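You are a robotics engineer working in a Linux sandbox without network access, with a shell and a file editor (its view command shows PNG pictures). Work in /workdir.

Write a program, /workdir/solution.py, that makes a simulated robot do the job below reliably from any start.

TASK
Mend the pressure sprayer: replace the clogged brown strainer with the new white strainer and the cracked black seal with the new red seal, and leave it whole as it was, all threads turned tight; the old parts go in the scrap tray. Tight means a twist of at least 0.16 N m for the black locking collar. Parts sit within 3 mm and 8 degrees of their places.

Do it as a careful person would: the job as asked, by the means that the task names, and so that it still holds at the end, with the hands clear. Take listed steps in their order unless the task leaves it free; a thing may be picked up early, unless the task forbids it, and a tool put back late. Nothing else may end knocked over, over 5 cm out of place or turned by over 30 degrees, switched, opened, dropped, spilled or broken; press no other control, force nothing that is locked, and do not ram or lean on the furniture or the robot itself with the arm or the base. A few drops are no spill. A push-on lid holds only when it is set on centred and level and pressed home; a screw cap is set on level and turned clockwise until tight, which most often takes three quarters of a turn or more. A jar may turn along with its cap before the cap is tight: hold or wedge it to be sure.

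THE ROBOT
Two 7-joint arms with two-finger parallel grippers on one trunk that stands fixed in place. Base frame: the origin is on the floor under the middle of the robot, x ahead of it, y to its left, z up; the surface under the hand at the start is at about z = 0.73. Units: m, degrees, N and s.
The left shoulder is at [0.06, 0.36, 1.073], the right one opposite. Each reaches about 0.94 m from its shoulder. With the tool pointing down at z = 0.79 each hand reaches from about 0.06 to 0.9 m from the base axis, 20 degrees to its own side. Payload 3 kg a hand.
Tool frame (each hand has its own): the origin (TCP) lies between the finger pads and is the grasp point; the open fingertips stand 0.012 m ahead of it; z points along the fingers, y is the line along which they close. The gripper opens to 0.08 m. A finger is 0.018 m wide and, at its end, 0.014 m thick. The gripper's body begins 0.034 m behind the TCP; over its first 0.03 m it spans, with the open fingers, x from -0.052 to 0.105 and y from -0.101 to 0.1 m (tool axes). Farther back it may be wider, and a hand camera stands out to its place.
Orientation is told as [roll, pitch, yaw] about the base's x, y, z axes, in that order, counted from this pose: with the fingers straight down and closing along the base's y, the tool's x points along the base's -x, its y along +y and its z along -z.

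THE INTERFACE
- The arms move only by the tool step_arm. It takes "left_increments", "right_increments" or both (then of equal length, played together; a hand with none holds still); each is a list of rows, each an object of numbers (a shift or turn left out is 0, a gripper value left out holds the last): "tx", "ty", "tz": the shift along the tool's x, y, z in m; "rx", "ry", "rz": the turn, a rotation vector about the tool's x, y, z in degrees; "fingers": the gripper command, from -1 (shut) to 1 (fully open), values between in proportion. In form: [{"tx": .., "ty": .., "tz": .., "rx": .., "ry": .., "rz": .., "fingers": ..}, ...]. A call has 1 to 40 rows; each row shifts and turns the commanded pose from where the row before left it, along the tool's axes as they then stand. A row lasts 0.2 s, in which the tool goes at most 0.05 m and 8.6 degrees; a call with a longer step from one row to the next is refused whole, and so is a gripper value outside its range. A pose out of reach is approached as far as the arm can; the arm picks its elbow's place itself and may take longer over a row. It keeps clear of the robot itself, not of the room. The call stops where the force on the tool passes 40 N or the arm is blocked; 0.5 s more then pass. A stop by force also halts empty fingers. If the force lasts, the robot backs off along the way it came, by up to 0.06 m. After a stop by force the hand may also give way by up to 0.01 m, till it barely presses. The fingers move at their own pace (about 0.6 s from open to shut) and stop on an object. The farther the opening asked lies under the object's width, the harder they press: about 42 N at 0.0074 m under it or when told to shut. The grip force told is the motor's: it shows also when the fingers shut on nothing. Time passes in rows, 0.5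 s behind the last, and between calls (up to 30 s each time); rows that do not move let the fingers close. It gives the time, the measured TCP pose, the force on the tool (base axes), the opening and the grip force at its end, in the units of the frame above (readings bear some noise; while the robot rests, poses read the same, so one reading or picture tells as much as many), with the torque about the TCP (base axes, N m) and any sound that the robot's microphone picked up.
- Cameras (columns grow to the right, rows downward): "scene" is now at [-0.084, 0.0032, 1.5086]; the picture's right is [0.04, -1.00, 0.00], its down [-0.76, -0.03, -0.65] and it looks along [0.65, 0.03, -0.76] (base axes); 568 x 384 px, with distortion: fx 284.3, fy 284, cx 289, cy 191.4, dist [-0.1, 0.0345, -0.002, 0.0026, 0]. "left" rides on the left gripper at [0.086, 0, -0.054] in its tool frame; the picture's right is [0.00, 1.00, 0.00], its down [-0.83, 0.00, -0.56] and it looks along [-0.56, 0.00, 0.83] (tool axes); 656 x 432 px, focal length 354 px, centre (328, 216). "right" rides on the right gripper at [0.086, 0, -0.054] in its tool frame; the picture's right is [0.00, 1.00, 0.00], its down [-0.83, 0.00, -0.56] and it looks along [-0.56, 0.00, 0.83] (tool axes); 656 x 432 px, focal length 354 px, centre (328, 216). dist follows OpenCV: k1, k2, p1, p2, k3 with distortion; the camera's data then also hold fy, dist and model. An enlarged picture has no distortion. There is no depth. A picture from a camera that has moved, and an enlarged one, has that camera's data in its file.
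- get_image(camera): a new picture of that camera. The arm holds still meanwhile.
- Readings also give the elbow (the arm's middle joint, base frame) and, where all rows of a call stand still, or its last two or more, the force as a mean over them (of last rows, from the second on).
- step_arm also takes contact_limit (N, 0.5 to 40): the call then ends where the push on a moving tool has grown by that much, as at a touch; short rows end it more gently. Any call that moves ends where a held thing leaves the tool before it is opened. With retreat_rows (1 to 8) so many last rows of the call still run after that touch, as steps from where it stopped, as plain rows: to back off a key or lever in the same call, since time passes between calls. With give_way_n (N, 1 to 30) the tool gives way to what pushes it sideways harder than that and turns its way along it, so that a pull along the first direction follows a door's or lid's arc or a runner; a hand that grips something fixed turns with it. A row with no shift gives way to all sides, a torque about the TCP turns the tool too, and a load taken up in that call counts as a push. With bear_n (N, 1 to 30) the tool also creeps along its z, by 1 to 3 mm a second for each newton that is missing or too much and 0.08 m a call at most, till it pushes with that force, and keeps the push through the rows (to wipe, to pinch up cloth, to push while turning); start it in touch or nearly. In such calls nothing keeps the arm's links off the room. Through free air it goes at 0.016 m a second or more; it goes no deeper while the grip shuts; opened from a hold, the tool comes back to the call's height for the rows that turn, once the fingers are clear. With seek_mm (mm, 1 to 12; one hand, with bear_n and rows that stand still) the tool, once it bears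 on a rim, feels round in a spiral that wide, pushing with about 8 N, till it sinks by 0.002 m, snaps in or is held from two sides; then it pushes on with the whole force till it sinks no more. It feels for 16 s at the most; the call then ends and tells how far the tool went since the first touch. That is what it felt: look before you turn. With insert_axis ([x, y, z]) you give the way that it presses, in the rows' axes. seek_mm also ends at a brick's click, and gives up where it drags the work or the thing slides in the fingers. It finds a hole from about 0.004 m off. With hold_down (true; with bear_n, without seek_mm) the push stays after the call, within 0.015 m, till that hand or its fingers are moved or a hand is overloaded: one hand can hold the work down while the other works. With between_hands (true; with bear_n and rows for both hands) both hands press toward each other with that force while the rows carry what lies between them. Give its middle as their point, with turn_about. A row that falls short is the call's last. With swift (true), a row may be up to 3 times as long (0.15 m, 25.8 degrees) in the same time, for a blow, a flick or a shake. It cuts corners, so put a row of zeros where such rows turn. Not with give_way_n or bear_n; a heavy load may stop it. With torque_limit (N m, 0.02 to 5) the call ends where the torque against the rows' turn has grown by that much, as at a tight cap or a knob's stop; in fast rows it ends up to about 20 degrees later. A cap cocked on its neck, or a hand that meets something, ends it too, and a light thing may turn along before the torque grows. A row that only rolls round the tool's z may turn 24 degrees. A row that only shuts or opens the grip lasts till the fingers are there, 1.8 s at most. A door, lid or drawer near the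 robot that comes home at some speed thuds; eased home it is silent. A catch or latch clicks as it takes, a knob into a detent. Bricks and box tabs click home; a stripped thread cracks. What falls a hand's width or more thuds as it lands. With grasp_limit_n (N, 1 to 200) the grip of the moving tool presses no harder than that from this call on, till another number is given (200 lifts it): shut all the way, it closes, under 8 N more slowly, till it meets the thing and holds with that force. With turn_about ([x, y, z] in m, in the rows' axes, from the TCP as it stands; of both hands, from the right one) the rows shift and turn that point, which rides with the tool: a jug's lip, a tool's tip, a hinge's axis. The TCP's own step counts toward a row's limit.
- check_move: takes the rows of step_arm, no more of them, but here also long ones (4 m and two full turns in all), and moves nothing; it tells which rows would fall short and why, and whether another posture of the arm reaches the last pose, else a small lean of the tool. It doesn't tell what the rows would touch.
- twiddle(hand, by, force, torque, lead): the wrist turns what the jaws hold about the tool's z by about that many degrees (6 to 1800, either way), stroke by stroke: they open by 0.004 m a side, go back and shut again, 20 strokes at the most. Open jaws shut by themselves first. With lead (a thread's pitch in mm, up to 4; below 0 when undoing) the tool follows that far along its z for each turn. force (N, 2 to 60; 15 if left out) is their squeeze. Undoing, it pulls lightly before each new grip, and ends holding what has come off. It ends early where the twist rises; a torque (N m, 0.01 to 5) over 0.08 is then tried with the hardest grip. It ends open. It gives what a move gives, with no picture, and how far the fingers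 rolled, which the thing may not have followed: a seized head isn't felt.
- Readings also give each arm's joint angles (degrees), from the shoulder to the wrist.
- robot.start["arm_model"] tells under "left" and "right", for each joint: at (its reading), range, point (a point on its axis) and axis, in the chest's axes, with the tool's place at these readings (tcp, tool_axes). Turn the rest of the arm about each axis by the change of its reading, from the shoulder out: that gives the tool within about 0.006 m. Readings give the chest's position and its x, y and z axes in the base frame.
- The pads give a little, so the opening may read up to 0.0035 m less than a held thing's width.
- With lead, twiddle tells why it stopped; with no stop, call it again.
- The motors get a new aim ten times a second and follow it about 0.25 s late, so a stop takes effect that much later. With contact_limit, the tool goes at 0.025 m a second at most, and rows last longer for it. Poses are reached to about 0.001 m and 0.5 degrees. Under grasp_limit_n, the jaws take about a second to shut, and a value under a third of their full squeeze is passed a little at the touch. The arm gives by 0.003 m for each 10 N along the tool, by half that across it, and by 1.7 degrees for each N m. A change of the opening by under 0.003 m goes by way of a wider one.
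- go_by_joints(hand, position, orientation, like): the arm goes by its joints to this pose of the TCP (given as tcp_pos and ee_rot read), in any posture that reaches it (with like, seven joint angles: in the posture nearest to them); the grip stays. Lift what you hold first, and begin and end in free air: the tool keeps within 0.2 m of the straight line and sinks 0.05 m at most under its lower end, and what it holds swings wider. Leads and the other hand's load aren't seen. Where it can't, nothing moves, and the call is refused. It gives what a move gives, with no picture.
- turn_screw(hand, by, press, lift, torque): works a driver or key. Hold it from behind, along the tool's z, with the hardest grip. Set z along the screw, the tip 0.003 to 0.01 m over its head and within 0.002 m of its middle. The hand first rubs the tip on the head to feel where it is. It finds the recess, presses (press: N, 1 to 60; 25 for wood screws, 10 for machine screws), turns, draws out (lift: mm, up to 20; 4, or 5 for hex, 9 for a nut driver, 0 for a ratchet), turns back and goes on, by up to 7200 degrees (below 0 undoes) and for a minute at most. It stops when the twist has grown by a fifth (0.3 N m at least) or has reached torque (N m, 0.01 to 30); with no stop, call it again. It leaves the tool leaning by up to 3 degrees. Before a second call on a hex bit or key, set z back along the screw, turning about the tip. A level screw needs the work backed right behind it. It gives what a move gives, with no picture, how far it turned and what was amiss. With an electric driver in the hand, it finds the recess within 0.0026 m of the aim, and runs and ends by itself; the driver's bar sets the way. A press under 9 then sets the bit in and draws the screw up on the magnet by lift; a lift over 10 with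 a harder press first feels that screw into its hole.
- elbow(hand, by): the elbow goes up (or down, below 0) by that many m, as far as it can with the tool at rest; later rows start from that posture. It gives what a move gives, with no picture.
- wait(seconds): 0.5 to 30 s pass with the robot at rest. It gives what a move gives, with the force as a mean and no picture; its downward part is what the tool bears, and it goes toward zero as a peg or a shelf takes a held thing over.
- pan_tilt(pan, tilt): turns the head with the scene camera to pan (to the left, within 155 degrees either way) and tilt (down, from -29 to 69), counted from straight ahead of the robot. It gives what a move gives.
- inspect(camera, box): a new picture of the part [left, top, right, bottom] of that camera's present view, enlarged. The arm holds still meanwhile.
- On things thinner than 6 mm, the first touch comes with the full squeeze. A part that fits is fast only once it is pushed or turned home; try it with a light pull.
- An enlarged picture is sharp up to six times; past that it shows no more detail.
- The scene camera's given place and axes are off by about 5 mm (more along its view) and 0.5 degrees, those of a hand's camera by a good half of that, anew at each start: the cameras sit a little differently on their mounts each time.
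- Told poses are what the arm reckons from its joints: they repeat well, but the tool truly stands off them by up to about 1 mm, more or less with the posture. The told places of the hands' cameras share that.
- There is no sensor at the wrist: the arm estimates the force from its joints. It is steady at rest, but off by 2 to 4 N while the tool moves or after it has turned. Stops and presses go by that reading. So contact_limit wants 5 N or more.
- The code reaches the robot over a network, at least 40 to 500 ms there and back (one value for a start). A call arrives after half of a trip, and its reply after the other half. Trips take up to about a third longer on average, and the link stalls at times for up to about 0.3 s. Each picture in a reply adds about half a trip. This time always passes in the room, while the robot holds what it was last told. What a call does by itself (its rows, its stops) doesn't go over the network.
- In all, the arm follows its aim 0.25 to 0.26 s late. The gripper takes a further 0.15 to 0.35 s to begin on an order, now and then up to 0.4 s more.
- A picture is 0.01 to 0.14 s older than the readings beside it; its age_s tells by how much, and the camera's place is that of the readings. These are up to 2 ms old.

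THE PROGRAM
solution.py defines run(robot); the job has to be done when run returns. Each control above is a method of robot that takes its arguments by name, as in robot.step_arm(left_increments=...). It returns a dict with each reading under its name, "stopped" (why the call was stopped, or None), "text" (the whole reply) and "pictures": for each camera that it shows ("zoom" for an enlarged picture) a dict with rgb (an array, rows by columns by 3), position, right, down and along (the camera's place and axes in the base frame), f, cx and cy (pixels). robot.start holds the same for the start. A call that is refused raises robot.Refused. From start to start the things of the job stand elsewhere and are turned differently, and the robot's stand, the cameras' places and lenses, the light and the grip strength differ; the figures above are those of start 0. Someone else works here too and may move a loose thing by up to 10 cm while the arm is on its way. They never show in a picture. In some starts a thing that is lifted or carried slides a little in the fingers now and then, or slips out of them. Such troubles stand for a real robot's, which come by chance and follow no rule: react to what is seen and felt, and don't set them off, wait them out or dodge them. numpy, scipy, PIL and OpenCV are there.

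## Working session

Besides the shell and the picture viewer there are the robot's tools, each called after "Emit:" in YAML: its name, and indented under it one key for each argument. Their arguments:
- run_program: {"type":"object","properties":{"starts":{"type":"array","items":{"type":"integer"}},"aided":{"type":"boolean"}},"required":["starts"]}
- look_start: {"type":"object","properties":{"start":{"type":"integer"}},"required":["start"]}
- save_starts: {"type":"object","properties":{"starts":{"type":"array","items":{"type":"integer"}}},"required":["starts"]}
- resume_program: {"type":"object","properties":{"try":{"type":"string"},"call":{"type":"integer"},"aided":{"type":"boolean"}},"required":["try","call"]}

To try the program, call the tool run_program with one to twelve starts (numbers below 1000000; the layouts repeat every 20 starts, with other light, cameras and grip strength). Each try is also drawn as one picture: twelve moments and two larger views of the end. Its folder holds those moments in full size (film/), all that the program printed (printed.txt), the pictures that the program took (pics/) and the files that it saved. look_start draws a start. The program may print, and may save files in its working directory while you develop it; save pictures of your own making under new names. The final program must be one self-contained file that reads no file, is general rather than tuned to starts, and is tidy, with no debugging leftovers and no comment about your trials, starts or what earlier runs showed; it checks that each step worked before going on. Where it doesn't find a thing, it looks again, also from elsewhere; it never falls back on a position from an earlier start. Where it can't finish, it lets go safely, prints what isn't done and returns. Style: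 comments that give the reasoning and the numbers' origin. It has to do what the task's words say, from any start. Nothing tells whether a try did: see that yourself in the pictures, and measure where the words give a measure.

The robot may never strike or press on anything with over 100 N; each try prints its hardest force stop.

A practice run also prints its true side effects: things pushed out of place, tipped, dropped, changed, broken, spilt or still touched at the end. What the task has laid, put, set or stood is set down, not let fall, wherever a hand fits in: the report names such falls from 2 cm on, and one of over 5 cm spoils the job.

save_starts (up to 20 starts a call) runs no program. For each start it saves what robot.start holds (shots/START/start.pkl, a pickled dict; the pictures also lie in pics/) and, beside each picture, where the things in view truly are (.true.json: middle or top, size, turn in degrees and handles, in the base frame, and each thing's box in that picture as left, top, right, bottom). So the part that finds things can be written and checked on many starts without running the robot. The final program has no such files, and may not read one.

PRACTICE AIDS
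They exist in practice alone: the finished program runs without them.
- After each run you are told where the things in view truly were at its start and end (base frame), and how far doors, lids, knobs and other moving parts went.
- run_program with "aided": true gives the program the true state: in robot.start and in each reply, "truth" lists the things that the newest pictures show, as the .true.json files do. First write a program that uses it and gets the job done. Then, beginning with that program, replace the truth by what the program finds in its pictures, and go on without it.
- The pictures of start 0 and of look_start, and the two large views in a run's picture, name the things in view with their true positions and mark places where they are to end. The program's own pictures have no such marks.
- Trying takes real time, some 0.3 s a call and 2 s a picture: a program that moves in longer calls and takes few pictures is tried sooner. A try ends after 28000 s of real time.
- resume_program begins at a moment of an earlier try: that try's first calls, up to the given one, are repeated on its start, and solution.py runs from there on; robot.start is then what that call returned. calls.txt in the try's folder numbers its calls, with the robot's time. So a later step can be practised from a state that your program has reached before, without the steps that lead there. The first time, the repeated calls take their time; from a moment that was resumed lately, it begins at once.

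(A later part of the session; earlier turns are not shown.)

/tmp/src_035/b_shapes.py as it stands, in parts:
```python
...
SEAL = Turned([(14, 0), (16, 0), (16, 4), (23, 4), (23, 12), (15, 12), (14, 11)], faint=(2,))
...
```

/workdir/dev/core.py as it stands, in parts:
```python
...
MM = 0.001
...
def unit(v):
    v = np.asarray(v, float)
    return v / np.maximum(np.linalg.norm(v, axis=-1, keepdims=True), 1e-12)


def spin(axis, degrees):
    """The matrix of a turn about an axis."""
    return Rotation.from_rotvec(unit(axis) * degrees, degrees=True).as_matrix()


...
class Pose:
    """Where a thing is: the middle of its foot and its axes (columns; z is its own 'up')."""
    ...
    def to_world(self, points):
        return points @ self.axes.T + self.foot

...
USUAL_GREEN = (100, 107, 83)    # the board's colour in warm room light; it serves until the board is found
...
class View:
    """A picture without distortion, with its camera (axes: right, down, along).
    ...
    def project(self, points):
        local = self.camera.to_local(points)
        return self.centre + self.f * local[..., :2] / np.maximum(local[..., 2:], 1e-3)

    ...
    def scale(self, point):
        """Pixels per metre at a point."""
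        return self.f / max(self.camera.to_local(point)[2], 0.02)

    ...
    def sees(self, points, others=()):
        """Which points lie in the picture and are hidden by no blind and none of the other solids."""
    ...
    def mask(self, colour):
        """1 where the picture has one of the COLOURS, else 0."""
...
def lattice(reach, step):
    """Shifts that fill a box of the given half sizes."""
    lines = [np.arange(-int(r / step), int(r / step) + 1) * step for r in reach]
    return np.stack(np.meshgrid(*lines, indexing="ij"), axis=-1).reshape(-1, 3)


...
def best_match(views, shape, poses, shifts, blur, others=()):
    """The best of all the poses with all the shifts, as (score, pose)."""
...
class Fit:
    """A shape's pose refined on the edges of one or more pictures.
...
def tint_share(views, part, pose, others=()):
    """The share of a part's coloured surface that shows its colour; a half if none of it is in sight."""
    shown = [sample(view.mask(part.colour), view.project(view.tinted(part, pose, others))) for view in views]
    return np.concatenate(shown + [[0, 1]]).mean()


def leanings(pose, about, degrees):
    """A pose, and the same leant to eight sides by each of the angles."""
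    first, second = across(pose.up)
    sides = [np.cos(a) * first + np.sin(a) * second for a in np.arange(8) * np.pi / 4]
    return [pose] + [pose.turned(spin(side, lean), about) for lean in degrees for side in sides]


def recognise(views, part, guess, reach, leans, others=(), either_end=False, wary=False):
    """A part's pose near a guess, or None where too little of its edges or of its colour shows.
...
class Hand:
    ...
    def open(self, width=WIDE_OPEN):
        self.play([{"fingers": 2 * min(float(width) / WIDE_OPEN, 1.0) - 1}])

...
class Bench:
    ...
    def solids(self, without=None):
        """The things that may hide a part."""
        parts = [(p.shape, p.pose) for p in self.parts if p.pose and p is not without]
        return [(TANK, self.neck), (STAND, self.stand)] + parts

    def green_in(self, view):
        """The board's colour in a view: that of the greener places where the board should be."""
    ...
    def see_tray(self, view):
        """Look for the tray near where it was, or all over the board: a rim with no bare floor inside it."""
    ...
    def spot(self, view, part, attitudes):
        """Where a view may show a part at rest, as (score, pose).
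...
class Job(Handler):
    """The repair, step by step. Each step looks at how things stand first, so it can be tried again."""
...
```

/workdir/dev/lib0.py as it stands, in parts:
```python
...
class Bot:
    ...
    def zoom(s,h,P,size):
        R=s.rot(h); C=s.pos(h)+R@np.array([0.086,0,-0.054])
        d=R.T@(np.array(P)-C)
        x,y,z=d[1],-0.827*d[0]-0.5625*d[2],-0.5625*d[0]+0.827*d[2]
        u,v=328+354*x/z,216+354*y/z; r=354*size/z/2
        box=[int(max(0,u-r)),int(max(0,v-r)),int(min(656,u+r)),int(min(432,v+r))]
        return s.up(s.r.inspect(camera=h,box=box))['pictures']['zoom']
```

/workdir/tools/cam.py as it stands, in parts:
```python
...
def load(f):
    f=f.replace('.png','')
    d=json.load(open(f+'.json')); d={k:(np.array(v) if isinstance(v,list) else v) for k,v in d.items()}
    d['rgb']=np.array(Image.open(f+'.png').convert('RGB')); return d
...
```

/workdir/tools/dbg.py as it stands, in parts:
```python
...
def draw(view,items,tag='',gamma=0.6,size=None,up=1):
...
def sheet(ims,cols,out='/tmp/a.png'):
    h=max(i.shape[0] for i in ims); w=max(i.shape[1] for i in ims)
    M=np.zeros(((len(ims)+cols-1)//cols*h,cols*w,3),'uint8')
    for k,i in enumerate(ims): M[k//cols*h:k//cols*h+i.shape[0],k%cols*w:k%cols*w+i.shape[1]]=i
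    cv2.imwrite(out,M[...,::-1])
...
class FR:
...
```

View /tmp/a.png

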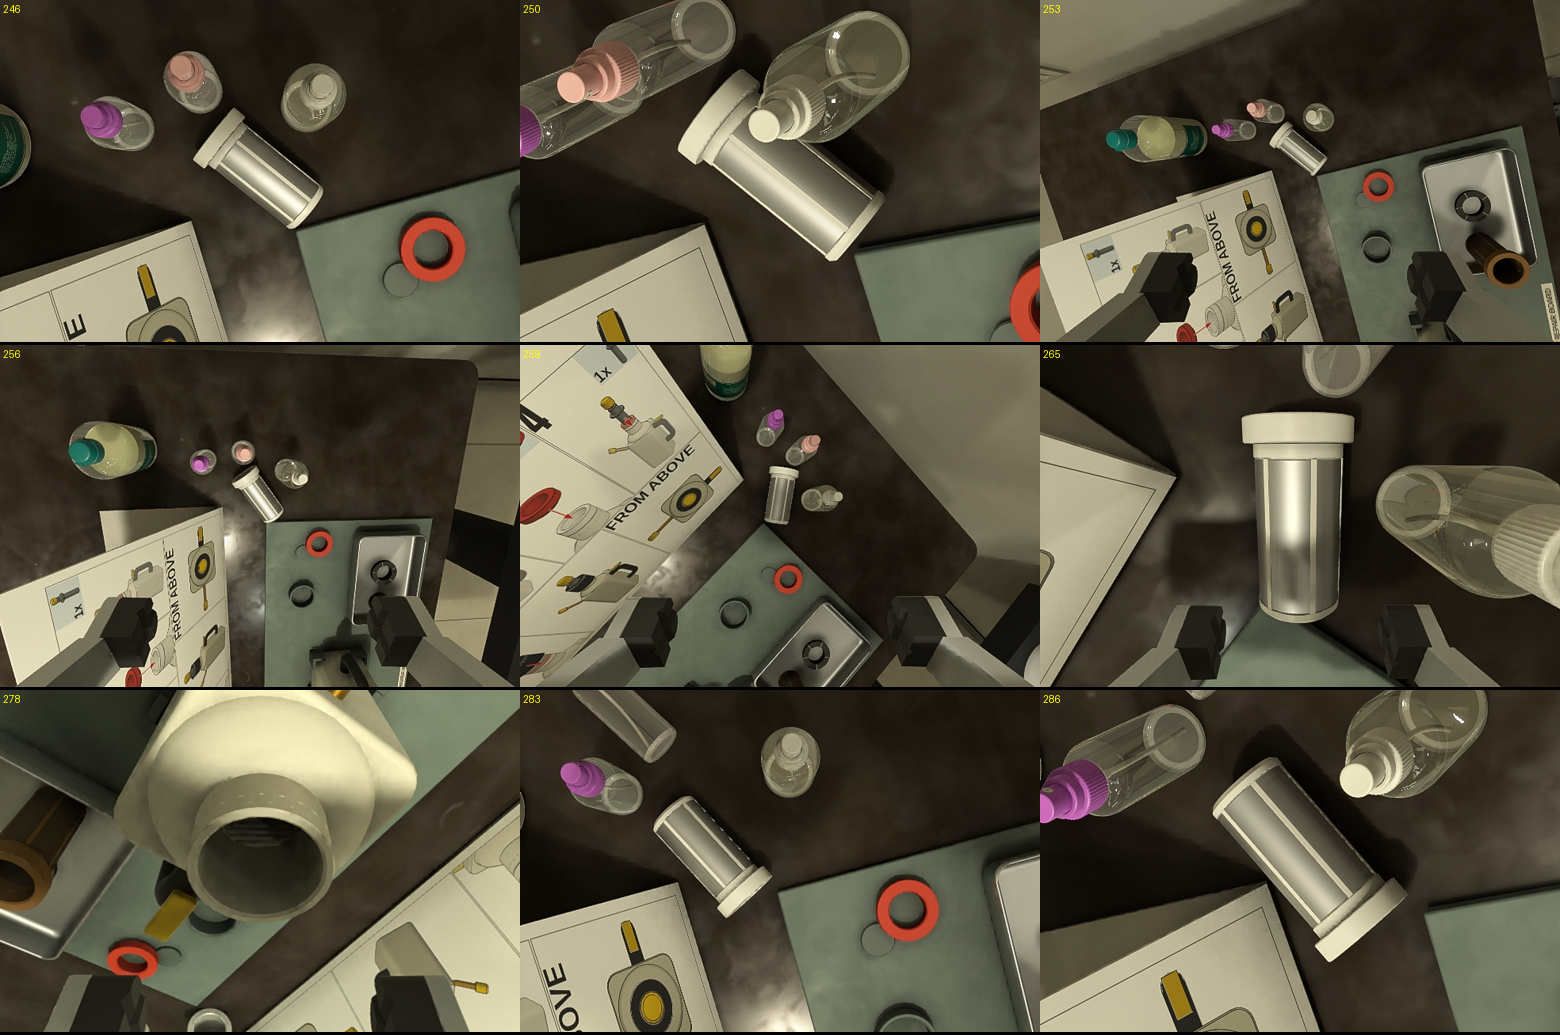

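```bash
cd /workdir; cat runs/035_start221/printed.txt | uniq -c; cat runs/035_start216/printed.txt | uniq -c; ls runs/035_start221/pics | grep -c png; cat src/c_vision.py
```

```text
      2 Setback: the collar slipped out of the fingers.
      1 Setback: the pump slipped out of the fingers.
      1 Setback: the old seal slipped out of the fingers.
      1 Setback: the old seal is no longer where it was.
      2 Setback: the old seal was not found.
      1 Setback: the pump slipped out of the fingers.
      1 Setback: the old seal was not found.
      2 Setback: no hand can get at the old seal.
      1 Setback: the old seal is no longer where it was.
      1 Setback: the old seal is not in the tray.
      3 Setback: the old seal is no longer where it was.
      1 Stopped: 8 tries went wrong. Not done: see both old parts into the scrap tray.
      1 Setback: the old seal slipped out of the fingers.
      3 Setback: no hand can get at the old seal.
      1 Setback: the new strainer slipped out of the fingers.
      1 The sprayer is mended and the old parts are in the scrap tray.
768
# ---------------------------------------------------------------------------- pictures

USUAL_GREEN = (100, 107, 83)    # the board's colour in warm room light; it serves until the board is found

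# Levels for the share of a shape's edges that a picture shows. Shade and glare take some from a true find.
CHANCE = 0.25                   # other things' edges supply about so many
FOUND = 0.4                     # enough where the thing is expected
SURE = 0.6                      # enough where it may be anywhere


def sample(image, pixels):
    """An image's values at (column, row) places of any shape, interpolated."""
    flat = pixels.reshape(-1, 2).astype(np.float32)
    count = len(flat)
    flat = np.pad(flat, ((0, -count % 1000 + 1000), (0, 0))).reshape(-1, 1000, 2)  # remap limits a side's length
    values = cv2.remap(image, flat, None, cv2.INTER_LINEAR, borderMode=cv2.BORDER_REPLICATE)
    return values.reshape(-1, *image.shape[2:])[:count].reshape(pixels.shape[:-1] + image.shape[2:])


def camera_of(picture):
    axes = np.column_stack([picture[k] for k in ("right", "down", "along")])
    return Pose(picture["position"], Rotation.from_matrix(axes).as_matrix())


class View:
    """A picture without distortion, with its camera (axes: right, down, along).

    `blinds` are boxes (pose, low corner, high corner) that block the sight, such as the fingers.
    `green` is the board's colour in this camera.
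    """

    def __init__(self, picture, camera=None, blinds=(), green=USUAL_GREEN):
        self.rgb = picture["rgb"]
        self.green = np.array(green, float)
        self.camera = camera or camera_of(picture)
        self.f = picture["f"]
        self.centre = np.array([picture["cx"], picture["cy"]]) - 0.5    # told from the pixels' corners
        self.blinds = list(blinds)
        # In logarithms an edge is as strong in the shade as in the light; the offset tames the grain.
        self.smooth = cv2.GaussianBlur(self.rgb.astype(np.float32), (0, 0), 0.8)
        self.log = np.log(self.smooth + 14)
        self.grains, self.masks = {}, {}

    def project(self, points):
        local = self.camera.to_local(points)
        return self.centre + self.f * local[..., :2] / np.maximum(local[..., 2:], 1e-3)

    def slopes(self, points):
        """How each point's pixel moves with the point (n x 2 x 3)."""
        local, axes = self.camera.to_local(points), self.camera.axes.T
        depth = local[:, 2, None, None]
        return self.f / depth * (axes[:2] - local[:, :2, None] / depth * axes[2])

    def scale(self, point):
        """Pixels per metre at a point."""
        return self.f / max(self.camera.to_local(point)[2], 0.02)

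    def on_plane(self, pixels, z):
        rays = np.c_[(np.atleast_2d(pixels) - self.centre) / self.f, np.ones(len(np.atleast_2d(pixels)))]
        rays = rays @ self.camera.axes.T
        return self.camera.foot + rays * (z - self.camera.foot[2]) / np.minimum(rays[:, 2:], -1e-3)

    def sees(self, points, others=()):
        """Which points lie in the picture and are hidden by no blind and none of the other solids."""
        pixels, (rows, columns) = self.project(points), self.rgb.shape[:2]
        seen = np.all((pixels > 2) & (pixels < [columns - 3, rows - 3]), axis=1)
        for pose, low, high in self.blinds:
            eye = pose.to_local(self.camera.foot)
            way = pose.to_local(points) - eye + 1e-12
            near, far = (low - eye) / way, (high - eye) / way
            enter, leave = np.minimum(near, far).max(axis=1), np.maximum(near, far).min(axis=1)
            seen &= ~((enter < leave) & (enter < 1) & (leave > 0))
        for shape, pose in others:
            seen &= ~shape.hides(pose.to_local(points), pose.to_local(self.camera.foot))
        return seen

    def outline(self, shape, pose, others=()):
        """A shape's visible edges: points, pixels and the edges' normals in the picture."""
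        points, directions = shape.edges(pose.to_local(self.camera.foot))
        points, directions = pose.to_world(points), directions @ pose.axes.T
        seen = self.sees(points, others)
        points, directions = points[seen], directions[seen]
        along = unit(np.einsum("nij,nj->ni", self.slopes(points), directions))
        return points, self.project(points), along[:, ::-1] * [1, -1]

    def mask(self, colour):
        """1 where the picture has one of the COLOURS, else 0."""
        if colour not in self.masks:
            image = np.log((cv2.GaussianBlur(self.smooth, (0, 0), 1) + 4) / (self.green + 4))
            values = np.dstack([image[..., 0] - image[..., 1], image[..., 1] - image[..., 2], image.mean(axis=2)])
            low, high = np.transpose(COLOURS[colour])
            self.masks[colour] = np.float32(((values > low) & (values < high)).all(axis=2))
        return self.masks[colour]

    def bare(self):
        """1 where the picture shows bare board or table; the seam between them and specks are closed."""
        mask = np.maximum(self.mask("board"), self.mask("table"))
        mask = cv2.morphologyEx(cv2.medianBlur(mask, 3), cv2.MORPH_OPEN, np.ones((5, 5)))
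        return cv2.morphologyEx(mask, cv2.MORPH_CLOSE, np.ones((5, 5)))

    def tinted(self, part, pose, others=()):
        """The points of a part's coloured surface that are in sight."""
        points = pose.to_world(part.tint[~part.shape.hides(part.tint, pose.to_local(self.camera.foot))])
        return points[self.sees(points, others)]

    def shifted(self, points, shifts):
        """The points' pixels under each of many small shifts (shifts x points x 2)."""
        return self.project(points) + (shifts @ self.slopes(points).reshape(-1, 3).T).reshape(len(shifts), -1, 2)

    def grain(self, blur):
        """The edges' directions as (cos, sin) of twice their angle, near 1 in length at any clear edge."""
        blur = 2 ** (round(2 * np.log2(max(blur, 0.7))) / 2)
        if blur not in self.grains:
            image = cv2.GaussianBlur(self.log, (0, 0), 0.6 * blur)
            gx, gy = (cv2.Sobel(image, cv2.CV_32F, i, 1 - i) / 8 for i in (1, 0))
            xx, yy, xy = (gx * gx).mean(2), (gy * gy).mean(2), (gx * gy).mean(2)
            floor = (0.03 / np.hypot(0.6 * blur, 1)) ** 2      # a step of some 8 % counts half
            self.grains[blur] = np.float32(np.dstack([xx - yy, 2 * xy]) / (xx + yy + floor)[..., None])
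        return self.grains[blur]

    def nearest_edges(self, pixels, normals, reach):
        """How far along each normal the picture's edge lies (pixels), and how clear it is (0..1)."""
        reach = max(reach, 1.5)
        steps = np.arange(-np.ceil(2 * reach) - 3, np.ceil(2 * reach) + 4) / 2
        line = pixels[:, None] + steps[:, None] * normals[:, None]
        beside = normals[:, None, ::-1] * [1, -1]
        strips = np.array([sample(self.smooth, line + k * beside) for k in (-2, 0, 2)])
        strips /= strips.mean(axis=(0, 2), keepdims=True) + 14      # logarithms would draw edges to their dark side
        profile = strips.mean(axis=0)
        slope = np.sqrt(((profile[:, 2:] - profile[:, :-2]) ** 2).mean(axis=2))
        askew = np.sqrt(((strips[2] - strips[0])[:, 2:-2] ** 2).mean(axis=2)) / 4
        before, peak, after, steps = slope[:, :-2], slope[:, 1:-1], slope[:, 2:], steps[2:-2]
        clear = peak ** 2 / (peak ** 2 + 0.02 ** 2 + (2 * askew) ** 2)
        clear *= (peak >= before) & (peak > after)
        best = np.argmax(clear * peak ** 0.3 * np.exp(-(steps / reach) ** 2), axis=1)
        before, peak, after, clear = (a[np.arange(len(a)), best] for a in (before, peak, after, clear))
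        fine = 0.25 * (after - before) / np.maximum(2 * peak - before - after, 1e-9)
        return steps[best] + np.clip(fine, -0.5, 0.5), clear


def match(views, shape, pose, shifts, blur, others=()):
    """For each shift of a pose, how well the shape's edges run with the pictures' (0: chance, 1: all)."""
    total, count = np.zeros(len(shifts)), 20            # few edges in sight prove little
    for view in views:
        points, pixels, normals = view.outline(shape, pose, others)
        if len(points):
            # One point in each 4 mm of the picture, or a rim seen edge-on would count many times over.
            scale = view.scale(points[0])
            _, spread = np.unique(np.round(pixels / (4 * MM * scale)) @ [1, 1e4], return_index=True)
            points, (nx, ny) = points[spread], normals[spread].T
            grain = sample(view.grain(blur * scale), view.shifted(points, shifts))
            total += grain.reshape(len(shifts), -1) @ np.c_[nx * nx - ny * ny, 2 * nx * ny].ravel()
            count += len(points)
    return total / count


def lattice(reach, step):
    """Shifts that fill a box of the given half sizes."""
    lines = [np.arange(-int(r / step), int(r / step) + 1) * step for r in reach]
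    return np.stack(np.meshgrid(*lines, indexing="ij"), axis=-1).reshape(-1, 3)


def best_first(found):
    """Items that begin with a score, the highest first."""
    return sorted(found, key=lambda item: -item[0])


def best_match(views, shape, poses, shifts, blur, others=()):
    """The best of all the poses with all the shifts, as (score, pose)."""
    found = []
    for pose in poses:
        scores = match(views, shape, pose, shifts, blur, others)
        found.append((scores.max(), pose.shifted(shifts[scores.argmax()])))
    return best_first(found)[0]


class Fit:
    """A shape's pose refined on the edges of one or more pictures.

    `shift` (m) and `turn` (degrees) tell how far the pose may be off along and about each of the
    `axes`; they hold it where the pictures leave it open. Edges are sought within `reach` at first, then
    ever nearer, down to what `grade`, the error of the shape itself, allows. `share` is the part of the
    expected edges that was found, and `weight` the inverse covariance of the place.
    """

    def __init__(self, views, shape, pose, shift, turn, others=(), reach=2 * MM, axes=np.eye(3), grade=0.2 * MM):
        spread = np.r_[np.broadcast_to(shift, 3), np.radians(np.broadcast_to(turn, 3))]
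        both = np.kron(np.eye(2), axes)
        prior = both @ np.diag(1 / np.maximum(spread, 1e-6) ** 2) @ both.T
        moved = np.zeros(6)
        for width in np.r_[np.geomspace(reach, 2.5 * grade, 6), [2.5 * grade] * 2]:
            middle = pose.to_world(shape.middle)
            normal, pull, found, self.count = prior.copy(), -prior @ moved, 0.0, 0
            for view in views:
                points, pixels, normals = view.outline(shape, pose, others)
                if not len(points):
                    continue
                scale = view.scale(middle)
                misses, clear = view.nearest_edges(pixels, normals, width * scale)
                rows = np.einsum("ni,nij->nj", normals, view.slopes(points))
                rows = np.c_[rows, np.cross(points - middle, rows)]
                noise = np.hypot(0.3, grade * scale)
                # Neighbouring edge points err together, so each counts as a quarter of a reading.
                weights = clear / (1 + (misses / max(0.5 * width * scale, 0.7)) ** 2) ** 2 / (4 * noise ** 2)
                normal += rows.T @ (rows * weights[:, None])
                pull += rows.T @ (weights * misses)
                found += np.sum((clear > 0.4) & (np.abs(misses) < 2 * noise))
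                self.count += len(points)
            step = np.linalg.solve(normal, pull)
            moved += step
            pose = pose.turned(Rotation.from_rotvec(step[3:]).as_matrix(), middle).shifted(step[:3])
        self.pose, self.share = pose, found / max(self.count, 40)       # less than one ring's points proves little
        self.score = match(views, shape, pose, np.zeros((1, 3)), 3 * grade, others)[0]
        self.weight = np.linalg.inv(np.linalg.inv(normal)[:3, :3])


def tint_share(views, part, pose, others=()):
    """The share of a part's coloured surface that shows its colour; a half if none of it is in sight."""
    shown = [sample(view.mask(part.colour), view.project(view.tinted(part, pose, others))) for view in views]
    return np.concatenate(shown + [[0, 1]]).mean()


def leanings(pose, about, degrees):
    """A pose, and the same leant to eight sides by each of the angles."""
    first, second = across(pose.up)
    sides = [np.cos(a) * first + np.sin(a) * second for a in np.arange(8) * np.pi / 4]
    return [pose] + [pose.turned(spin(side, lean), about) for lean in degrees for side in sides]


def recognise(views, part, guess, reach, leans, others=(), either_end=False, wary=False):
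    """A part's pose near a guess, or None where too little of its edges or of its colour shows.

    In clutter some edges match by chance, so a `wary` look wants either of the two beyond doubt.
    """
    shape, found = part.shape, []
    middle = guess.to_world(shape.middle)
    for flip in (0, 180) if either_end else (0,):
        poses = leanings(guess.turned(spin(guess.axes[:, 0], flip), middle), middle, leans)
        _, pose = best_match(views, shape, poses, lattice(reach, 2 * MM), 1.2 * MM, others)
        poses = leanings(pose, pose.to_world(shape.middle), [4])
        _, pose = best_match(views, shape, poses, lattice([2 * MM] * 3, MM), 0.6 * MM, others)
        fit = Fit(views, shape, pose, 3 * MM, 5, others)
        found.append((fit.score, fit))
    score, fit = best_first(found)[0]
    tint = tint_share(views, part, fit.pose, others)
    # In plain sight a part has a score of about 0.7 and shares of about 0.9; half of that is asked for.
    shown = score > 0.35 and fit.share > 0.45 and tint > 0.4 and (not wary or score > 0.5 or tint > 0.8)
    return fit.pose if shown else None
```

View /workdir/runs/035_start221/film.png

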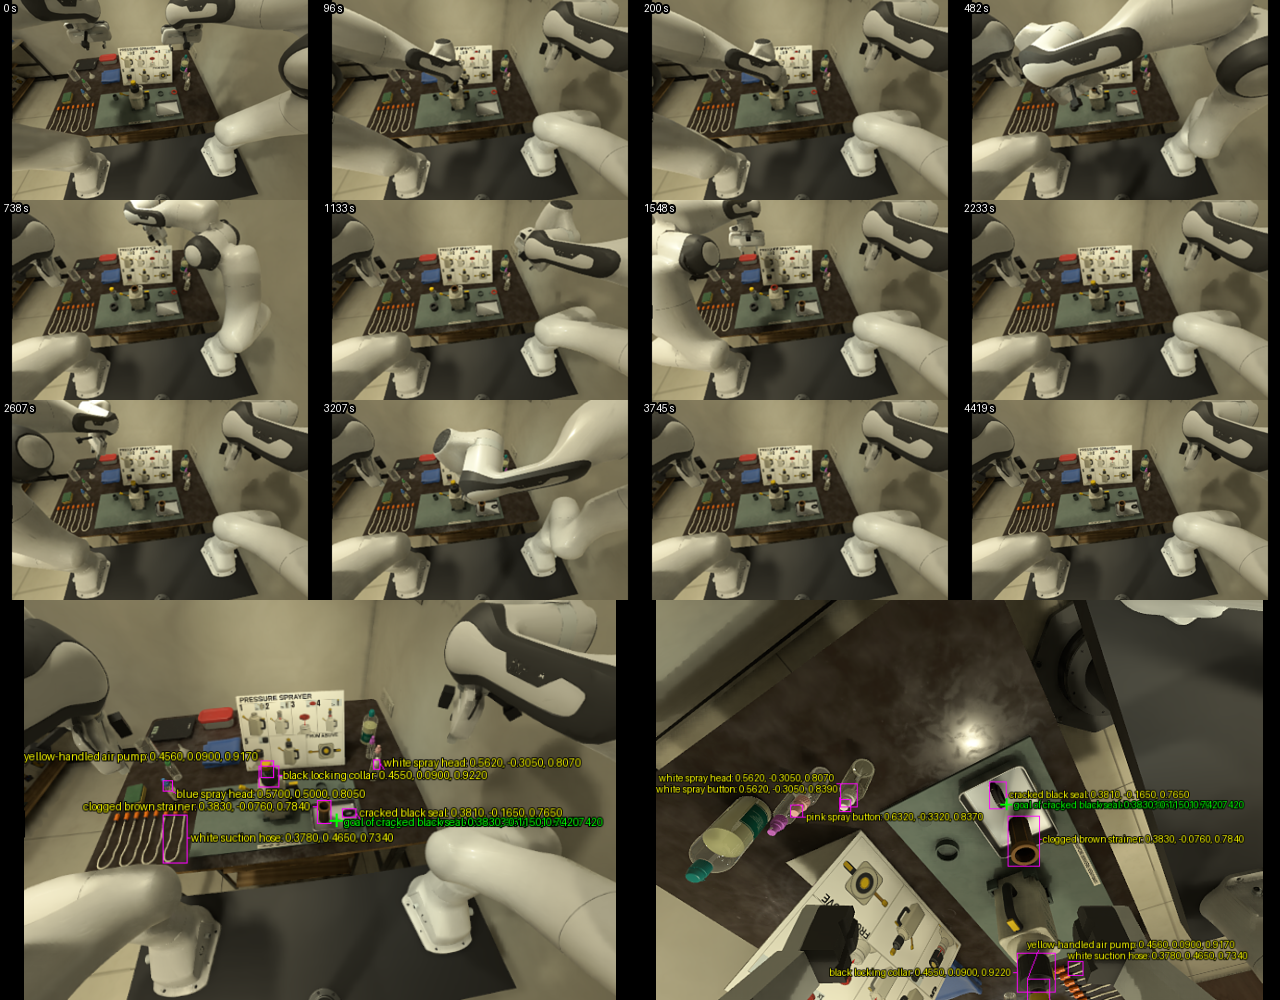

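```bash
cd /workdir; cat tools/cam.py | head -30; python3 - <<'EOF'
import glob,json,numpy as np
fs=sorted(glob.glob('/workdir/runs/035_start221/pics/*zoom.json'),key=lambda f:int(f.split('/')[-1].split('_')[0]))
print(json.load(open(fs[0])).keys())
out=[]
for f in fs:
    d=json.load(open(f))
    if d['position'][2]<0.95: out.append((f.split('/')[-1][:-10],np.round(d['position'],2).tolist(),round(d['f'])))
print(out)
EOF
cat src/b_shapes.py | sed -n 60,123p
```

```text
import json,numpy as np
from PIL import Image
def load(f):
    f=f.replace('.png','')
    d=json.load(open(f+'.json')); d={k:(np.array(v) if isinstance(v,list) else v) for k,v in d.items()}
    d['rgb']=np.array(Image.open(f+'.png').convert('RGB')); return d
def ray(d,u,v):
    return d['along']+d['right']*(u-d['cx'])/d['f']+d['down']*(v-d['cy'])/d['f']
def onz(d,u,v,z):
    r=ray(d,u,v); return d['position']+r*(z-d['position'][2])/r[2]
dict_keys(['position', 'right', 'down', 'along', 'f', 'cx', 'cy', 'age_s'])
[('388', [0.27, -0.12, 0.86], 729), ('879', [0.37, 0.01, 0.92], 505), ('881', [0.37, 0.01, 0.92], 354), ('912', [0.65, 0.07, 0.89], 420), ('956', [0.49, -0.27, 0.85], 765), ('1113', [0.38, 0.34, 0.87], 591), ('1753', [0.3, -0.11, 0.91], 821), ('1850', [0.63, 0.09, 0.8], 653), ('1859', [0.48, -0.17, 0.8], 547), ('1861', [0.48, -0.17, 0.8], 354), ('2149', [0.42, -0.26, 0.86], 736), ('2334', [0.38, -0.28, 0.87], 750), ('2658', [0.24, -0.1, 0.86], 762)]


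class Part:
    """A loose part of the sprayer. Lengths are given in mm, heights from the part's foot.

    `tinted`: the height from which up it shows its colour. `tilts`: at which it may lie or lean.
    `seat`: its foot's height over the neck's rim when it is in place.
    `rim`: the radius at which it is held from the top; the fingertips then reach down to `deep`,
    or to `shallow` where it sits on a part as wide as itself.
    """

    def __init__(self, name, colour, shape, tinted, tilts, seat, rim, deep, shallow):
        self.name, self.colour, self.shape = name, colour, shape
        self.seat, self.rim, self.deep, self.shallow = seat * MM, rim * MM, deep * MM, shallow * MM
        # Its straight stretches that are long enough to be held, as (low, high, radius).
        self.bands = [(z, z + dz, r) for (r, z), (_, dz) in zip(shape.outline, shape.steps) if dz > 7.5 * MM]
        self.skin, self.tint = shape.skin(), shape.skin(low=tinted * MM)
        self.attitudes = [np.eye(3), spin(X, 180)]
        self.attitudes += [spin(UP, a) @ spin(X, tilt) for tilt in tilts for a in range(0, 360, 10 * len(tilts))]
        self.rests = [axes[:, 2] for axes in self.attitudes if not 0.2 < abs(axes[2, 2]) < 0.99]
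        self.see_through = colour == "white"        # the floor shows through the clean strainer's mesh
        self.pose = None                    # where it was last seen at rest
        self.lost_at = None                 # where it slipped out of the fingers
        self.taken = False                  # whether a hand has had it
        self.brought = False                # whether a hand has set out to fit it


def strainer(name, colour):
    return Part(name, colour, STRAINER, 75, [86.5], -75, 23, 72, 77)


def seal(name, colour):
    return Part(name, colour, SEAL, 0, [45, 90, 135], 6, 23, 2, 6)


def pump():
    return Part("pump", "yellow", PUMP, 107, [83], -60, 15.5, 102, 102)


def collar():
    return Part("collar", "black", COLLAR, 0, [35, 90], -10.9, 28.4, 23.5, 23.5)


def box_points(boxes, spacing):
    """Points spread over the faces of boxes."""
    points = []
    for low, high in boxes:
        lines = [np.linspace(a, b, int((b - a) / spacing) + 2) for a, b in zip(low, high)]
        grid = np.stack(np.meshgrid(*lines), axis=-1).reshape(-1, 3)
        points.append(grid[((grid == low) | (grid == high)).any(axis=1)])
    return np.vstack(points)


def lowest_corner(boxes, axes):
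    """The height of the lowest corner of boxes that are given in the axes."""
    return np.minimum(boxes[:, 0] * axes[2], boxes[:, 1] * axes[2]).sum(axis=1).min()


def box_distance(boxes, points):
    """The least distance between boxes and points."""
    outside = np.maximum(np.maximum(boxes[:, None, 0] - points, points - boxes[:, None, 1]), 0)
    return np.linalg.norm(outside, axis=2).min()
```

```bash
cd /workdir; python3 - <<'EOF'
from PIL import Image, ImageDraw
import glob,json,numpy as np
fs=sorted(glob.glob('/workdir/runs/035_start221/pics/*zoom.json'),key=lambda f:int(f.split('/')[-1].split('_')[0]))
ns=[int(f.split('/')[-1].split('_')[0]) for f in fs]
print([ (n,round(json.load(open(f))['f'])) for n,f in zip(ns,fs) if 290<n<430])
names=[n for n,f in zip(ns,fs) if 335<n<440 and json.load(open(f))['f']>400][:7]+[1753,1850,1859,2149,2658]
print(names)
W,H=400,265
S=Image.new('RGB',(W*4,H*3))
for i,n in enumerate(names):
    im=Image.open(f'/workdir/runs/035_start221/pics/{n}_zoom.png').convert('RGB'); im=im.point(lambda v:int(255*(v/255)**0.6)); im.thumbnail((W,H))
    ImageDraw.Draw(im).text((3,3),str(n),fill=(255,255,0))
    S.paste(im,((i%4)*W,(i//4)*H))
S.save('/tmp/a.png')
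EOF
```

```text
[(291, 720), (295, 354), (299, 354), (304, 354), (307, 354), (311, 354), (316, 354), (320, 806), (323, 1481), (326, 1486), (330, 1490), (333, 1486), (337, 791), (341, 752), (345, 1392), (348, 1392), (351, 1392), (354, 1392), (357, 354), (360, 354), (364, 354), (367, 354), (370, 354), (373, 354), (376, 354), (379, 354), (382, 354), (388, 729), (394, 646), (397, 354), (400, 354), (403, 354), (407, 354), (410, 354), (413, 354), (416, 354), (419, 354), (422, 354), (427, 765)]
[337, 341, 345, 348, 351, 354, 388, 1753, 1850, 1859, 2149, 2658]
```

View /tmp/a.png

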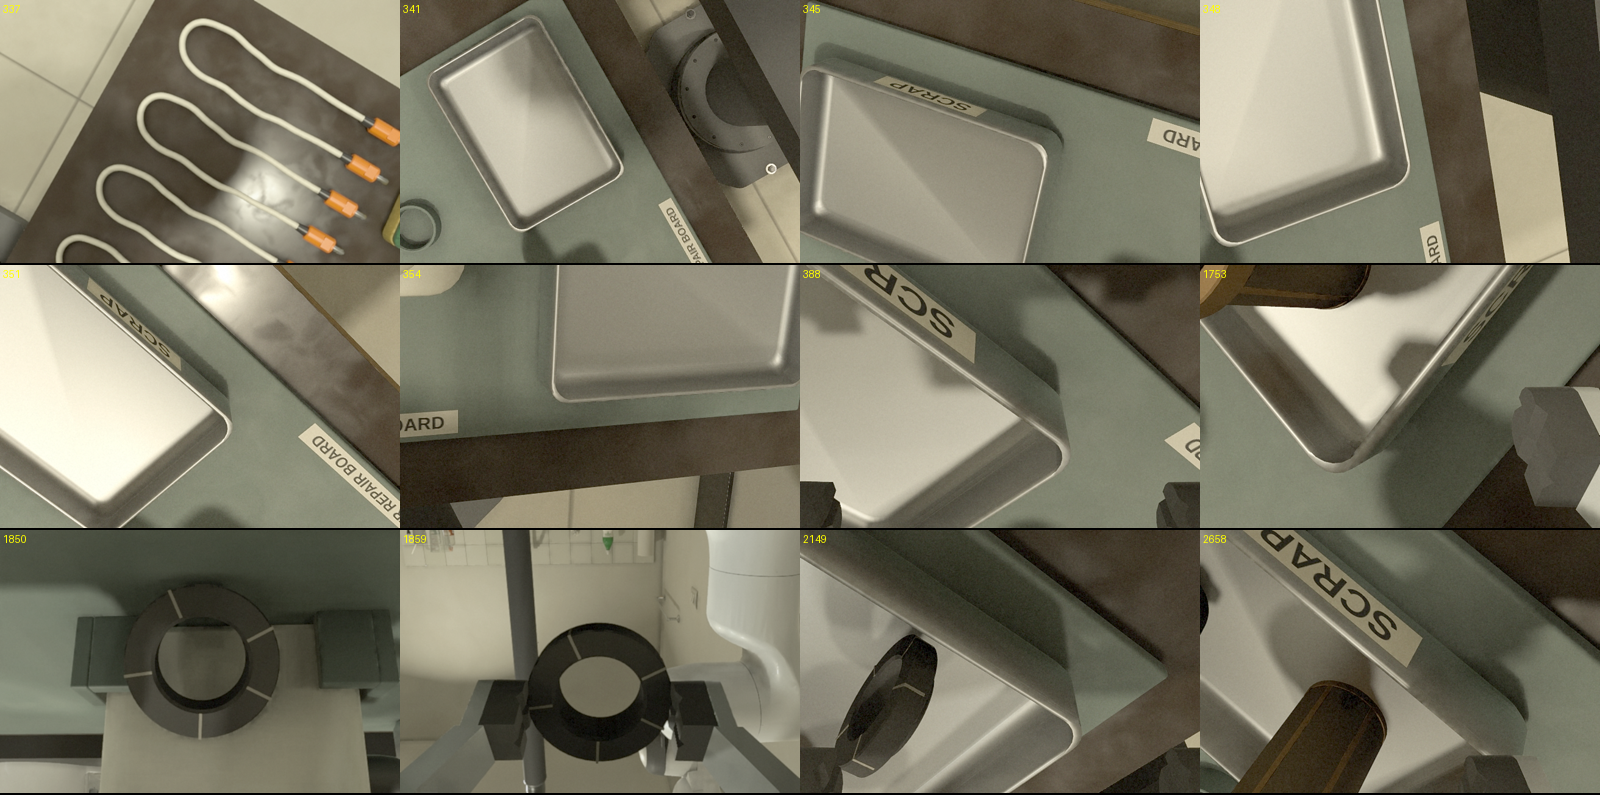

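```bash
cd /workdir; sed -n 1,58p src/b_shapes.py; cat > tools/ex221.py <<'EOF'
import sys; sys.path.insert(0,'tools')
from dbg import *
def mk(st,N,d):
    J=Job(FR(st)); B=J.bench; B.board=Pose(np.array([*N,0.738]))
    def V(n):
        v=View(load(f'{d}/pics/{n:03d}_zoom')); v.green=V.green; return v
    V.green=np.array(USUAL_GREEN,float)
    return J,B,V
EOF
./py - <<'EOF'
import sys; sys.path.insert(0,'tools')
from ex221 import *
J,B,V=mk(221,(0.455,0.09),'runs/035_start221')
V.green=B.green_in(V(357)); print(V.green)
p=J.old_seal; above=V(341)
print(B.see_tray(above), B.tray.foot)
for s,near in B.spot(above,p,p.attitudes)[:4]:
    seen=recognise([above],p,near,(4*MM,4*MM,0),(10,20),B.solids(),either_end=True,wary=True)
    print(round(s,2),near.foot,near.up,seen and (seen.foot,seen.up))
    if seen:
        f=Fit([above],SEAL,seen,MM,1); print(' ',f.score,f.share,tint_share([above],p,seen))
        for n in (345,348,351,354):
            side=V(n); pose=recognise([side],p,seen,(6*MM,6*MM,.012),(10,20),B.solids(),either_end=True,wary=True)
            if pose:
                f=Fit([side],SEAL,pose,MM,1); print('  ',n,f.score,f.share,tint_share([side],p,pose))
                depths = np.arange(-15, 16)[:, None] * MM * unit(seen.foot - side.camera.foot)
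                _, pose = best_match([above, side], SEAL, [pose], depths, MM, B.solids())
                fit = Fit([above, side], SEAL, pose, 3 * MM, 3, B.solids(), grade=0.4 * MM)
                print('   both',fit.score,fit.share,fit.pose.foot,fit.pose.up,tint_share([above,side],p,fit.pose))
                sheet([draw(v,[(SEAL,fit.pose)]) for v in (above,side)]+[np.uint8(np.dstack([v.mask('black')*255]*3)) for v in (above,side)],2)
EOF
```

```text
# ---------------------------------------------------------------------------- the things
# Shapes as measured on enlarged pictures, with the 46 mm of the flanges for a scale.

NECK = Turned([(0, -20), (23, -20), (23, 0), (20.5, 0), (19.5, -1.5), (19.5, -19), (0, -19)], faint=(1, 5))
TANK = Turned([(0, -176), (44, -176), (44, -30), (23, -20), (23, 0), (19.5, 0), (19.5, -170), (0, -170)])
STRAINER = Turned([(0, 0), (16.7, 0), (18.5, 1.6), (18.5, 75), (23, 75), (23, 85), (17.5, 85), (16.5, 84),
                   (16.5, 2), (0, 2)], faint=(3, 8))
SEAL = Turned([(14, 0), (16, 0), (16, 4), (23, 4), (23, 12), (15, 12), (14, 11)], faint=(2,))
PUMP_TOP = [(13.6, 99), (5, 99), (5, 106), (14, 106), (15.5, 107.4), (15.5, 123), (12.6, 126), (0, 126)]
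PUMP = Turned([(0, 0), (11.5, 0), (13.5, 2), (13.5, 78), (23, 78), (23, 81), (13.6, 81)] + PUMP_TOP,
              faint=(3, 6, 8, 9, 10))
COLLAR = Turned([(24.5, 0), (28.4, 0), (28.4, 37.2), (16.6, 37.2), (16.6, 32), (24.5, 32)], faint=(4, 5))
# The tight collar with the pump that stands out of it.
HEAD = Turned([(0, 0), (28.4, 0), (28.4, 37.2), (16.6, 37.2), (16.6, 32), (13.6, 32)]
              + [(r, z - 49.1) for r, z in PUMP_TOP], faint=(4, 5, 7, 8, 9))
HEAD_SEAT = -10.9 * MM          # its foot against the neck's rim
PITCH = 4 * MM                  # of the collar's thread
THREAD = 10 * MM                # its length: two and a half turns

# The repair board, counted from the point of its top under the tank's axis.
NECK_HEIGHT = 176 * MM
BOARD_THICKNESS = 8 * MM
BOARD_CORNERS = np.array([(-160, -310, 0), (140, -310, 0), (140, 310, 0), (-160, 310, 0)])
BOARD = Frame(list(zip(BOARD_CORNERS, np.roll(BOARD_CORNERS, 1, axis=0))), 10 * MM)
STAND = Turned([(0, 0), (18, 0), (18, 45), (15, 45), (15, 1), (0, 1)], faint=(4,))      # the tube for the pump
STAND_PLACE = np.array([75, 175, 0]) * MM
BOSS, BOSS_RADIUS = np.array([75, -255, 4]) * MM, 13 * MM       # the top of a low disc that centres a spare seal
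# Boxes (low and high corner): the tank, a low ring and the tank's corner stops; then its handle and wand.
FIXTURES = np.array([[(-46, -46, 0), (46, 46, 140)], [(53, -197, 0), (97, -153, 16)]]
                    + [[(x, y, 0), (x + 24, y + 24, 22)] for x in (-54, 30) for y in (-54, 30)]) * MM
OVERHANGS = np.array([[(-10, -93, 42), (10, -46, 146)], [(-8, 46, 108), (8, 108, 156)]]) * MM
# A ring that fell on those would end where no hand fits, so rings are carried round the tank's back, by these places.
DETOUR = np.array([(105, 0, 0), (55, 125, 0)]) * MM
# A fallen part may come to lie on the handle, the wand or the neck.
PERCHES = np.array([(0, -60, 140), (0, 60, 140), (0, 0, 186)]) * MM
WALL = -0.69                    # the room's wall, to the right of the table
TALLEST = 0.26                  # over the board: the leaflet's top; nothing on the table is higher

# The leaflet, an A3 card that leans back by 27 degrees, from the middle of its lower edge.
LEAFLET_CORNERS = np.array([(0, -210, 0), (0, 210, 0), (135, 210, 265), (135, -210, 265)])
LEAFLET = Frame(list(zip(LEAFLET_CORNERS, np.roll(LEAFLET_CORNERS, 1, axis=0))), 10 * MM)
LEAFLET_EDGES = np.linspace(LEAFLET_CORNERS[[0, 3]], LEAFLET_CORNERS[[1, 2]], 120, axis=1)      # lower and upper
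LEAFLET_FACE = np.linspace(*LEAFLET_EDGES, 60).reshape(-1, 3) * MM

# The scrap tray, from the middle of its underside: the straight parts of its rim, its floor and walls.
TRAY = Frame([[(-72, s * y, 30), (72, s * y, 30)] for s in (-1, 1) for y in (57, 60)]
             + [[(s * x, -47, 30), (s * x, 47, 30)] for s in (-1, 1) for x in (82, 85)], 4 * MM)
TRAY_BOXES = np.array([[(-85, -60, 0), (85, 60, 4)], [(-85, -60, 0), (85, -55, 30)], [(-85, 55, 0), (85, 60, 30)],
                       [(-85, -60, 0), (-80, 60, 30)], [(80, -60, 0), (85, 60, 30)]]) * MM

# Colours as ranges of log(red / green), log(green / blue) and log(brightness), each less the
# board's own value in the same camera; that takes out the light and the camera's cast.
COLOURS = {"board": ((-0.05, 0.05), (-0.08, 0.1), (-1.6, 0.4)),
           "table": ((0.18, 0.36), (0.0, 0.24), (-2.5, -0.5)),
           "red": ((0.55, 3), (-0.2, 0.6), (-2.5, 1)),
           "yellow": ((0.0, 0.55), (0.55, 4), (-2.5, 1)),
           "brown": ((0.3, 0.6), (0.27, 0.7), (-2.5, 0.4)),
           "black": ((0.03, 0.2), (-0.15, 0.2), (-3, 0.4)),
[88.34 93.38 71.55]
True [ 0.38 -0.11  0.74]
0.41 [ 0.4  -0.04  0.77] [-0.02  1.    0.05] (array([ 0.4 , -0.03,  0.77]), array([0.  , 0.99, 0.11]))
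  0.5158192582899431 0.6363636363636364 0.894879220545977
0.4 [ 0.32 -0.06  0.76] [1.   0.   0.01] (array([ 0.34, -0.06,  0.76]), array([-1.  , -0.01, -0.01]))
  0.47538582392984424 0.5164835164835165 0.9258803215579711
   345 0.4040048899678885 0.8376623376623377 0.8611260775862069
   both 0.36356365898560733 0.5107692307692308 [ 0.32 -0.07  0.75] [0.92 0.   0.4 ] 0.8755768000730995
   354 0.4343023794996716 0.5263157894736842 0.9885057471264368
   both 0.39766311686210504 0.5664556962025317 [ 0.31 -0.07  0.76] [ 0.96 -0.07 -0.29] 0.7322963949022346
0.37 [ 0.34 -0.06  0.76] [-1.   -0.   -0.01] (array([ 0.32, -0.07,  0.76]), array([1.  , 0.01, 0.01]))
  0.5076942181637485 0.4810126582278481 0.7880067567567568
   345 0.4251170114327579 0.573170731707317 0.8235115840517241
   both 0.37824630950582 0.5700934579439252 [ 0.33 -0.07  0.74] [0.92 0.   0.4 ] 0.8930235745614035
   354 0.5012282496546936 0.6012269938650306 0.9885057471264368
   both 0.3592272769387662 0.5818181818181818 [ 0.33 -0.07  0.76] [-0.92  0.03  0.4 ] 0.7260256761695907
0.36 [ 0.32 -0.06  0.76] [1.   0.   0.01] (array([ 0.32, -0.07,  0.76]), array([1.  , 0.01, 0.01]))
  0.4900344054434945 0.5063291139240507 0.9064592633928571
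   354 0.46062156403878873 0.5914634146341463 0.989010989010989
   both 0.3787051843089508 0.5479041916167665 [ 0.33 -0.08  0.76] [-0.94 -0.02  0.33] 0.7519644147398844
```

```bash
cd /workdir; ./py - <<'EOF'
import sys; sys.path.insert(0,'tools')
from ex221 import *
d='runs/035_start221'
J,B,V=mk(221,(0.455,0.09),d)
V.green=B.green_in(V(357))
p=J.old_seal; B.see_tray(V(341))
v=V(1850)
g=[Pose(np.array([0.515,0.085,0.76]),spin(Y,t)) for t in (50,70,90)]
for x in g:
    s=recognise([v],p,x,[.02]*3,(10,20),either_end=True); print(s and (s.foot,s.up))
    if s: T=s
mid=T.to_world(SEAL.middle); print(mid)
fs=sorted(glob.glob(d+'/pics/*zoom.json'),key=lambda f:int(f.split('/')[-1].split('_')[0]))
ims=[]
for f in fs:
    n=int(f.split('/')[-1].split('_')[0])
    if not (280<n<345 or 1756<n<1850): continue
    v=V(n)
    if v.camera.foot[2]>1.4 or not v.sees(mid[None],B.solids())[0]: continue
    v.green=B.green_in(v)
    t=time.time(); found=B.spot(v,p,p.attitudes)
    rank=[(i,round(s,2)) for i,(s,q) in enumerate(found) if np.linalg.norm(q.to_world(SEAL.middle)-mid)<.025][:1]
    _,q=best_match([v],SEAL,leanings(T,mid,[5]),lattice([.01]*3,MM),.7*MM,B.solids()); fit=Fit([v],SEAL,q,3*MM,5,B.solids())
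    print(n,round(v.f),v.camera.foot-mid,'rank',rank,'top',np.round([s for s,_ in found[:3]],2),'true %.2f %.2f tint %.2f'%(fit.score,fit.share,tint_share([v],p,fit.pose,B.solids())),round(time.time()-t,1))
    c=np.int32(v.project(mid)); h=int(v.scale(mid)*.06); im=np.pad(draw(v,[],gamma=.6),((400,400),(400,400),(0,0)))[c[1]+400-h:c[1]+400+h,c[0]+400-h:c[0]+400+h]
    im=cv2.resize(im,(200,200),interpolation=cv2.INTER_CUBIC); cv2.putText(im,str(n),(4,14),0,.45,(255,255,0)); ims.append(im)
sheet(ims,7)
EOF
```

```text
(array([0.51, 0.1 , 0.75]), array([ 0.85, -0.06,  0.52]))
(array([0.51, 0.1 , 0.75]), array([ 0.85, -0.06,  0.52]))
(array([0.52, 0.1 , 0.76]), array([-0.87,  0.03, -0.49]))
[0.51 0.1  0.76]
288 796 [ 0.01 -0.01  0.43] rank [] top [0.38 0.36 0.34] true 0.33 0.35 tint 0.96 3.4
295 354 [ 0.07 -0.06  0.43] rank [] top [0.43 0.42 0.42] true 0.25 0.24 tint 0.93 8.9
299 354 [ 0.07 -0.35  0.42] rank [(79, np.float64(0.13))] top [0.52 0.45 0.45] true 0.03 0.08 tint 0.98 4.0
304 354 [0.07 0.24 0.43] rank [(9, np.float64(0.29))] top [0.36 0.34 0.34] true 0.34 0.21 tint 0.49 7.4
316 354 [-0.16  0.24  0.43] rank [(20, np.float64(0.23))] top [0.31 0.3  0.29] true 0.26 0.45 tint 0.73 4.3
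1770 354 [-0.09 -0.29  0.43] rank [] top [0.45 0.44 0.41] true 0.13 0.30 tint 0.98 8.0
1773 354 [-0.09 -0.14  0.43] rank [] top [0.41 0.41 0.39] true 0.22 0.32 tint 0.15 6.2
1785 354 [-0.1  -0.31  0.43] rank [(40, np.float64(0.24))] top [0.44 0.42 0.42] true 0.34 0.45 tint 0.93 6.6
1788 354 [ 0.09 -0.34  0.43] rank [(8, np.float64(0.34))] top [0.48 0.47 0.45] true 0.44 0.32 tint 0.98 7.3
1791 354 [ 0.09 -0.09  0.43] rank [(10, np.float64(0.3))] top [0.44 0.43 0.4 ] true 0.35 0.25 tint 0.91 5.2
1812 796 [ 0.01 -0.01  0.43] rank [(0, np.float64(0.29))] top [0.29 0.28 0.27] true 0.35 0.30 tint 0.97 1.8
1815 1431 [-0.04  0.23  0.43] rank [(0, np.float64(0.29))] top [0.29 0.26 0.15] true 0.32 0.33 tint 0.92 0.8
1818 1418 [ 0.04 -0.23  0.43] rank [(0, np.float64(0.28))] top [0.28 0.24 0.21] true 0.31 0.28 tint 0.96 0.7
1824 354 [ 0.05 -0.08  0.43] rank [(17, np.float64(0.29))] top [0.46 0.46 0.4 ] true 0.36 0.36 tint 0.95 7.7
1827 354 [0.05 0.08 0.43] rank [(0, np.float64(0.42))] top [0.42 0.4  0.39] true 0.38 0.32 tint 0.99 6.8
1830 354 [0.   0.25 0.43] rank [(32, np.float64(0.26))] top [0.35 0.33 0.33] true 0.33 0.35 tint 0.96 6.9
1839 354 [ 0.   -0.25  0.43] rank [(40, np.float64(0.27))] top [0.44 0.42 0.41] true 0.42 0.41 tint 0.99 8.9
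1842 354 [ 0.22 -0.12  0.43] rank [(24, np.float64(0.32))] top [0.49 0.46 0.45] true 0.40 0.37 tint 0.99 7.2
1845 354 [0.22 0.12 0.43] rank [(13, np.float64(0.29))] top [0.36 0.35 0.34] true 0.36 0.35 tint 0.99 10.8
```

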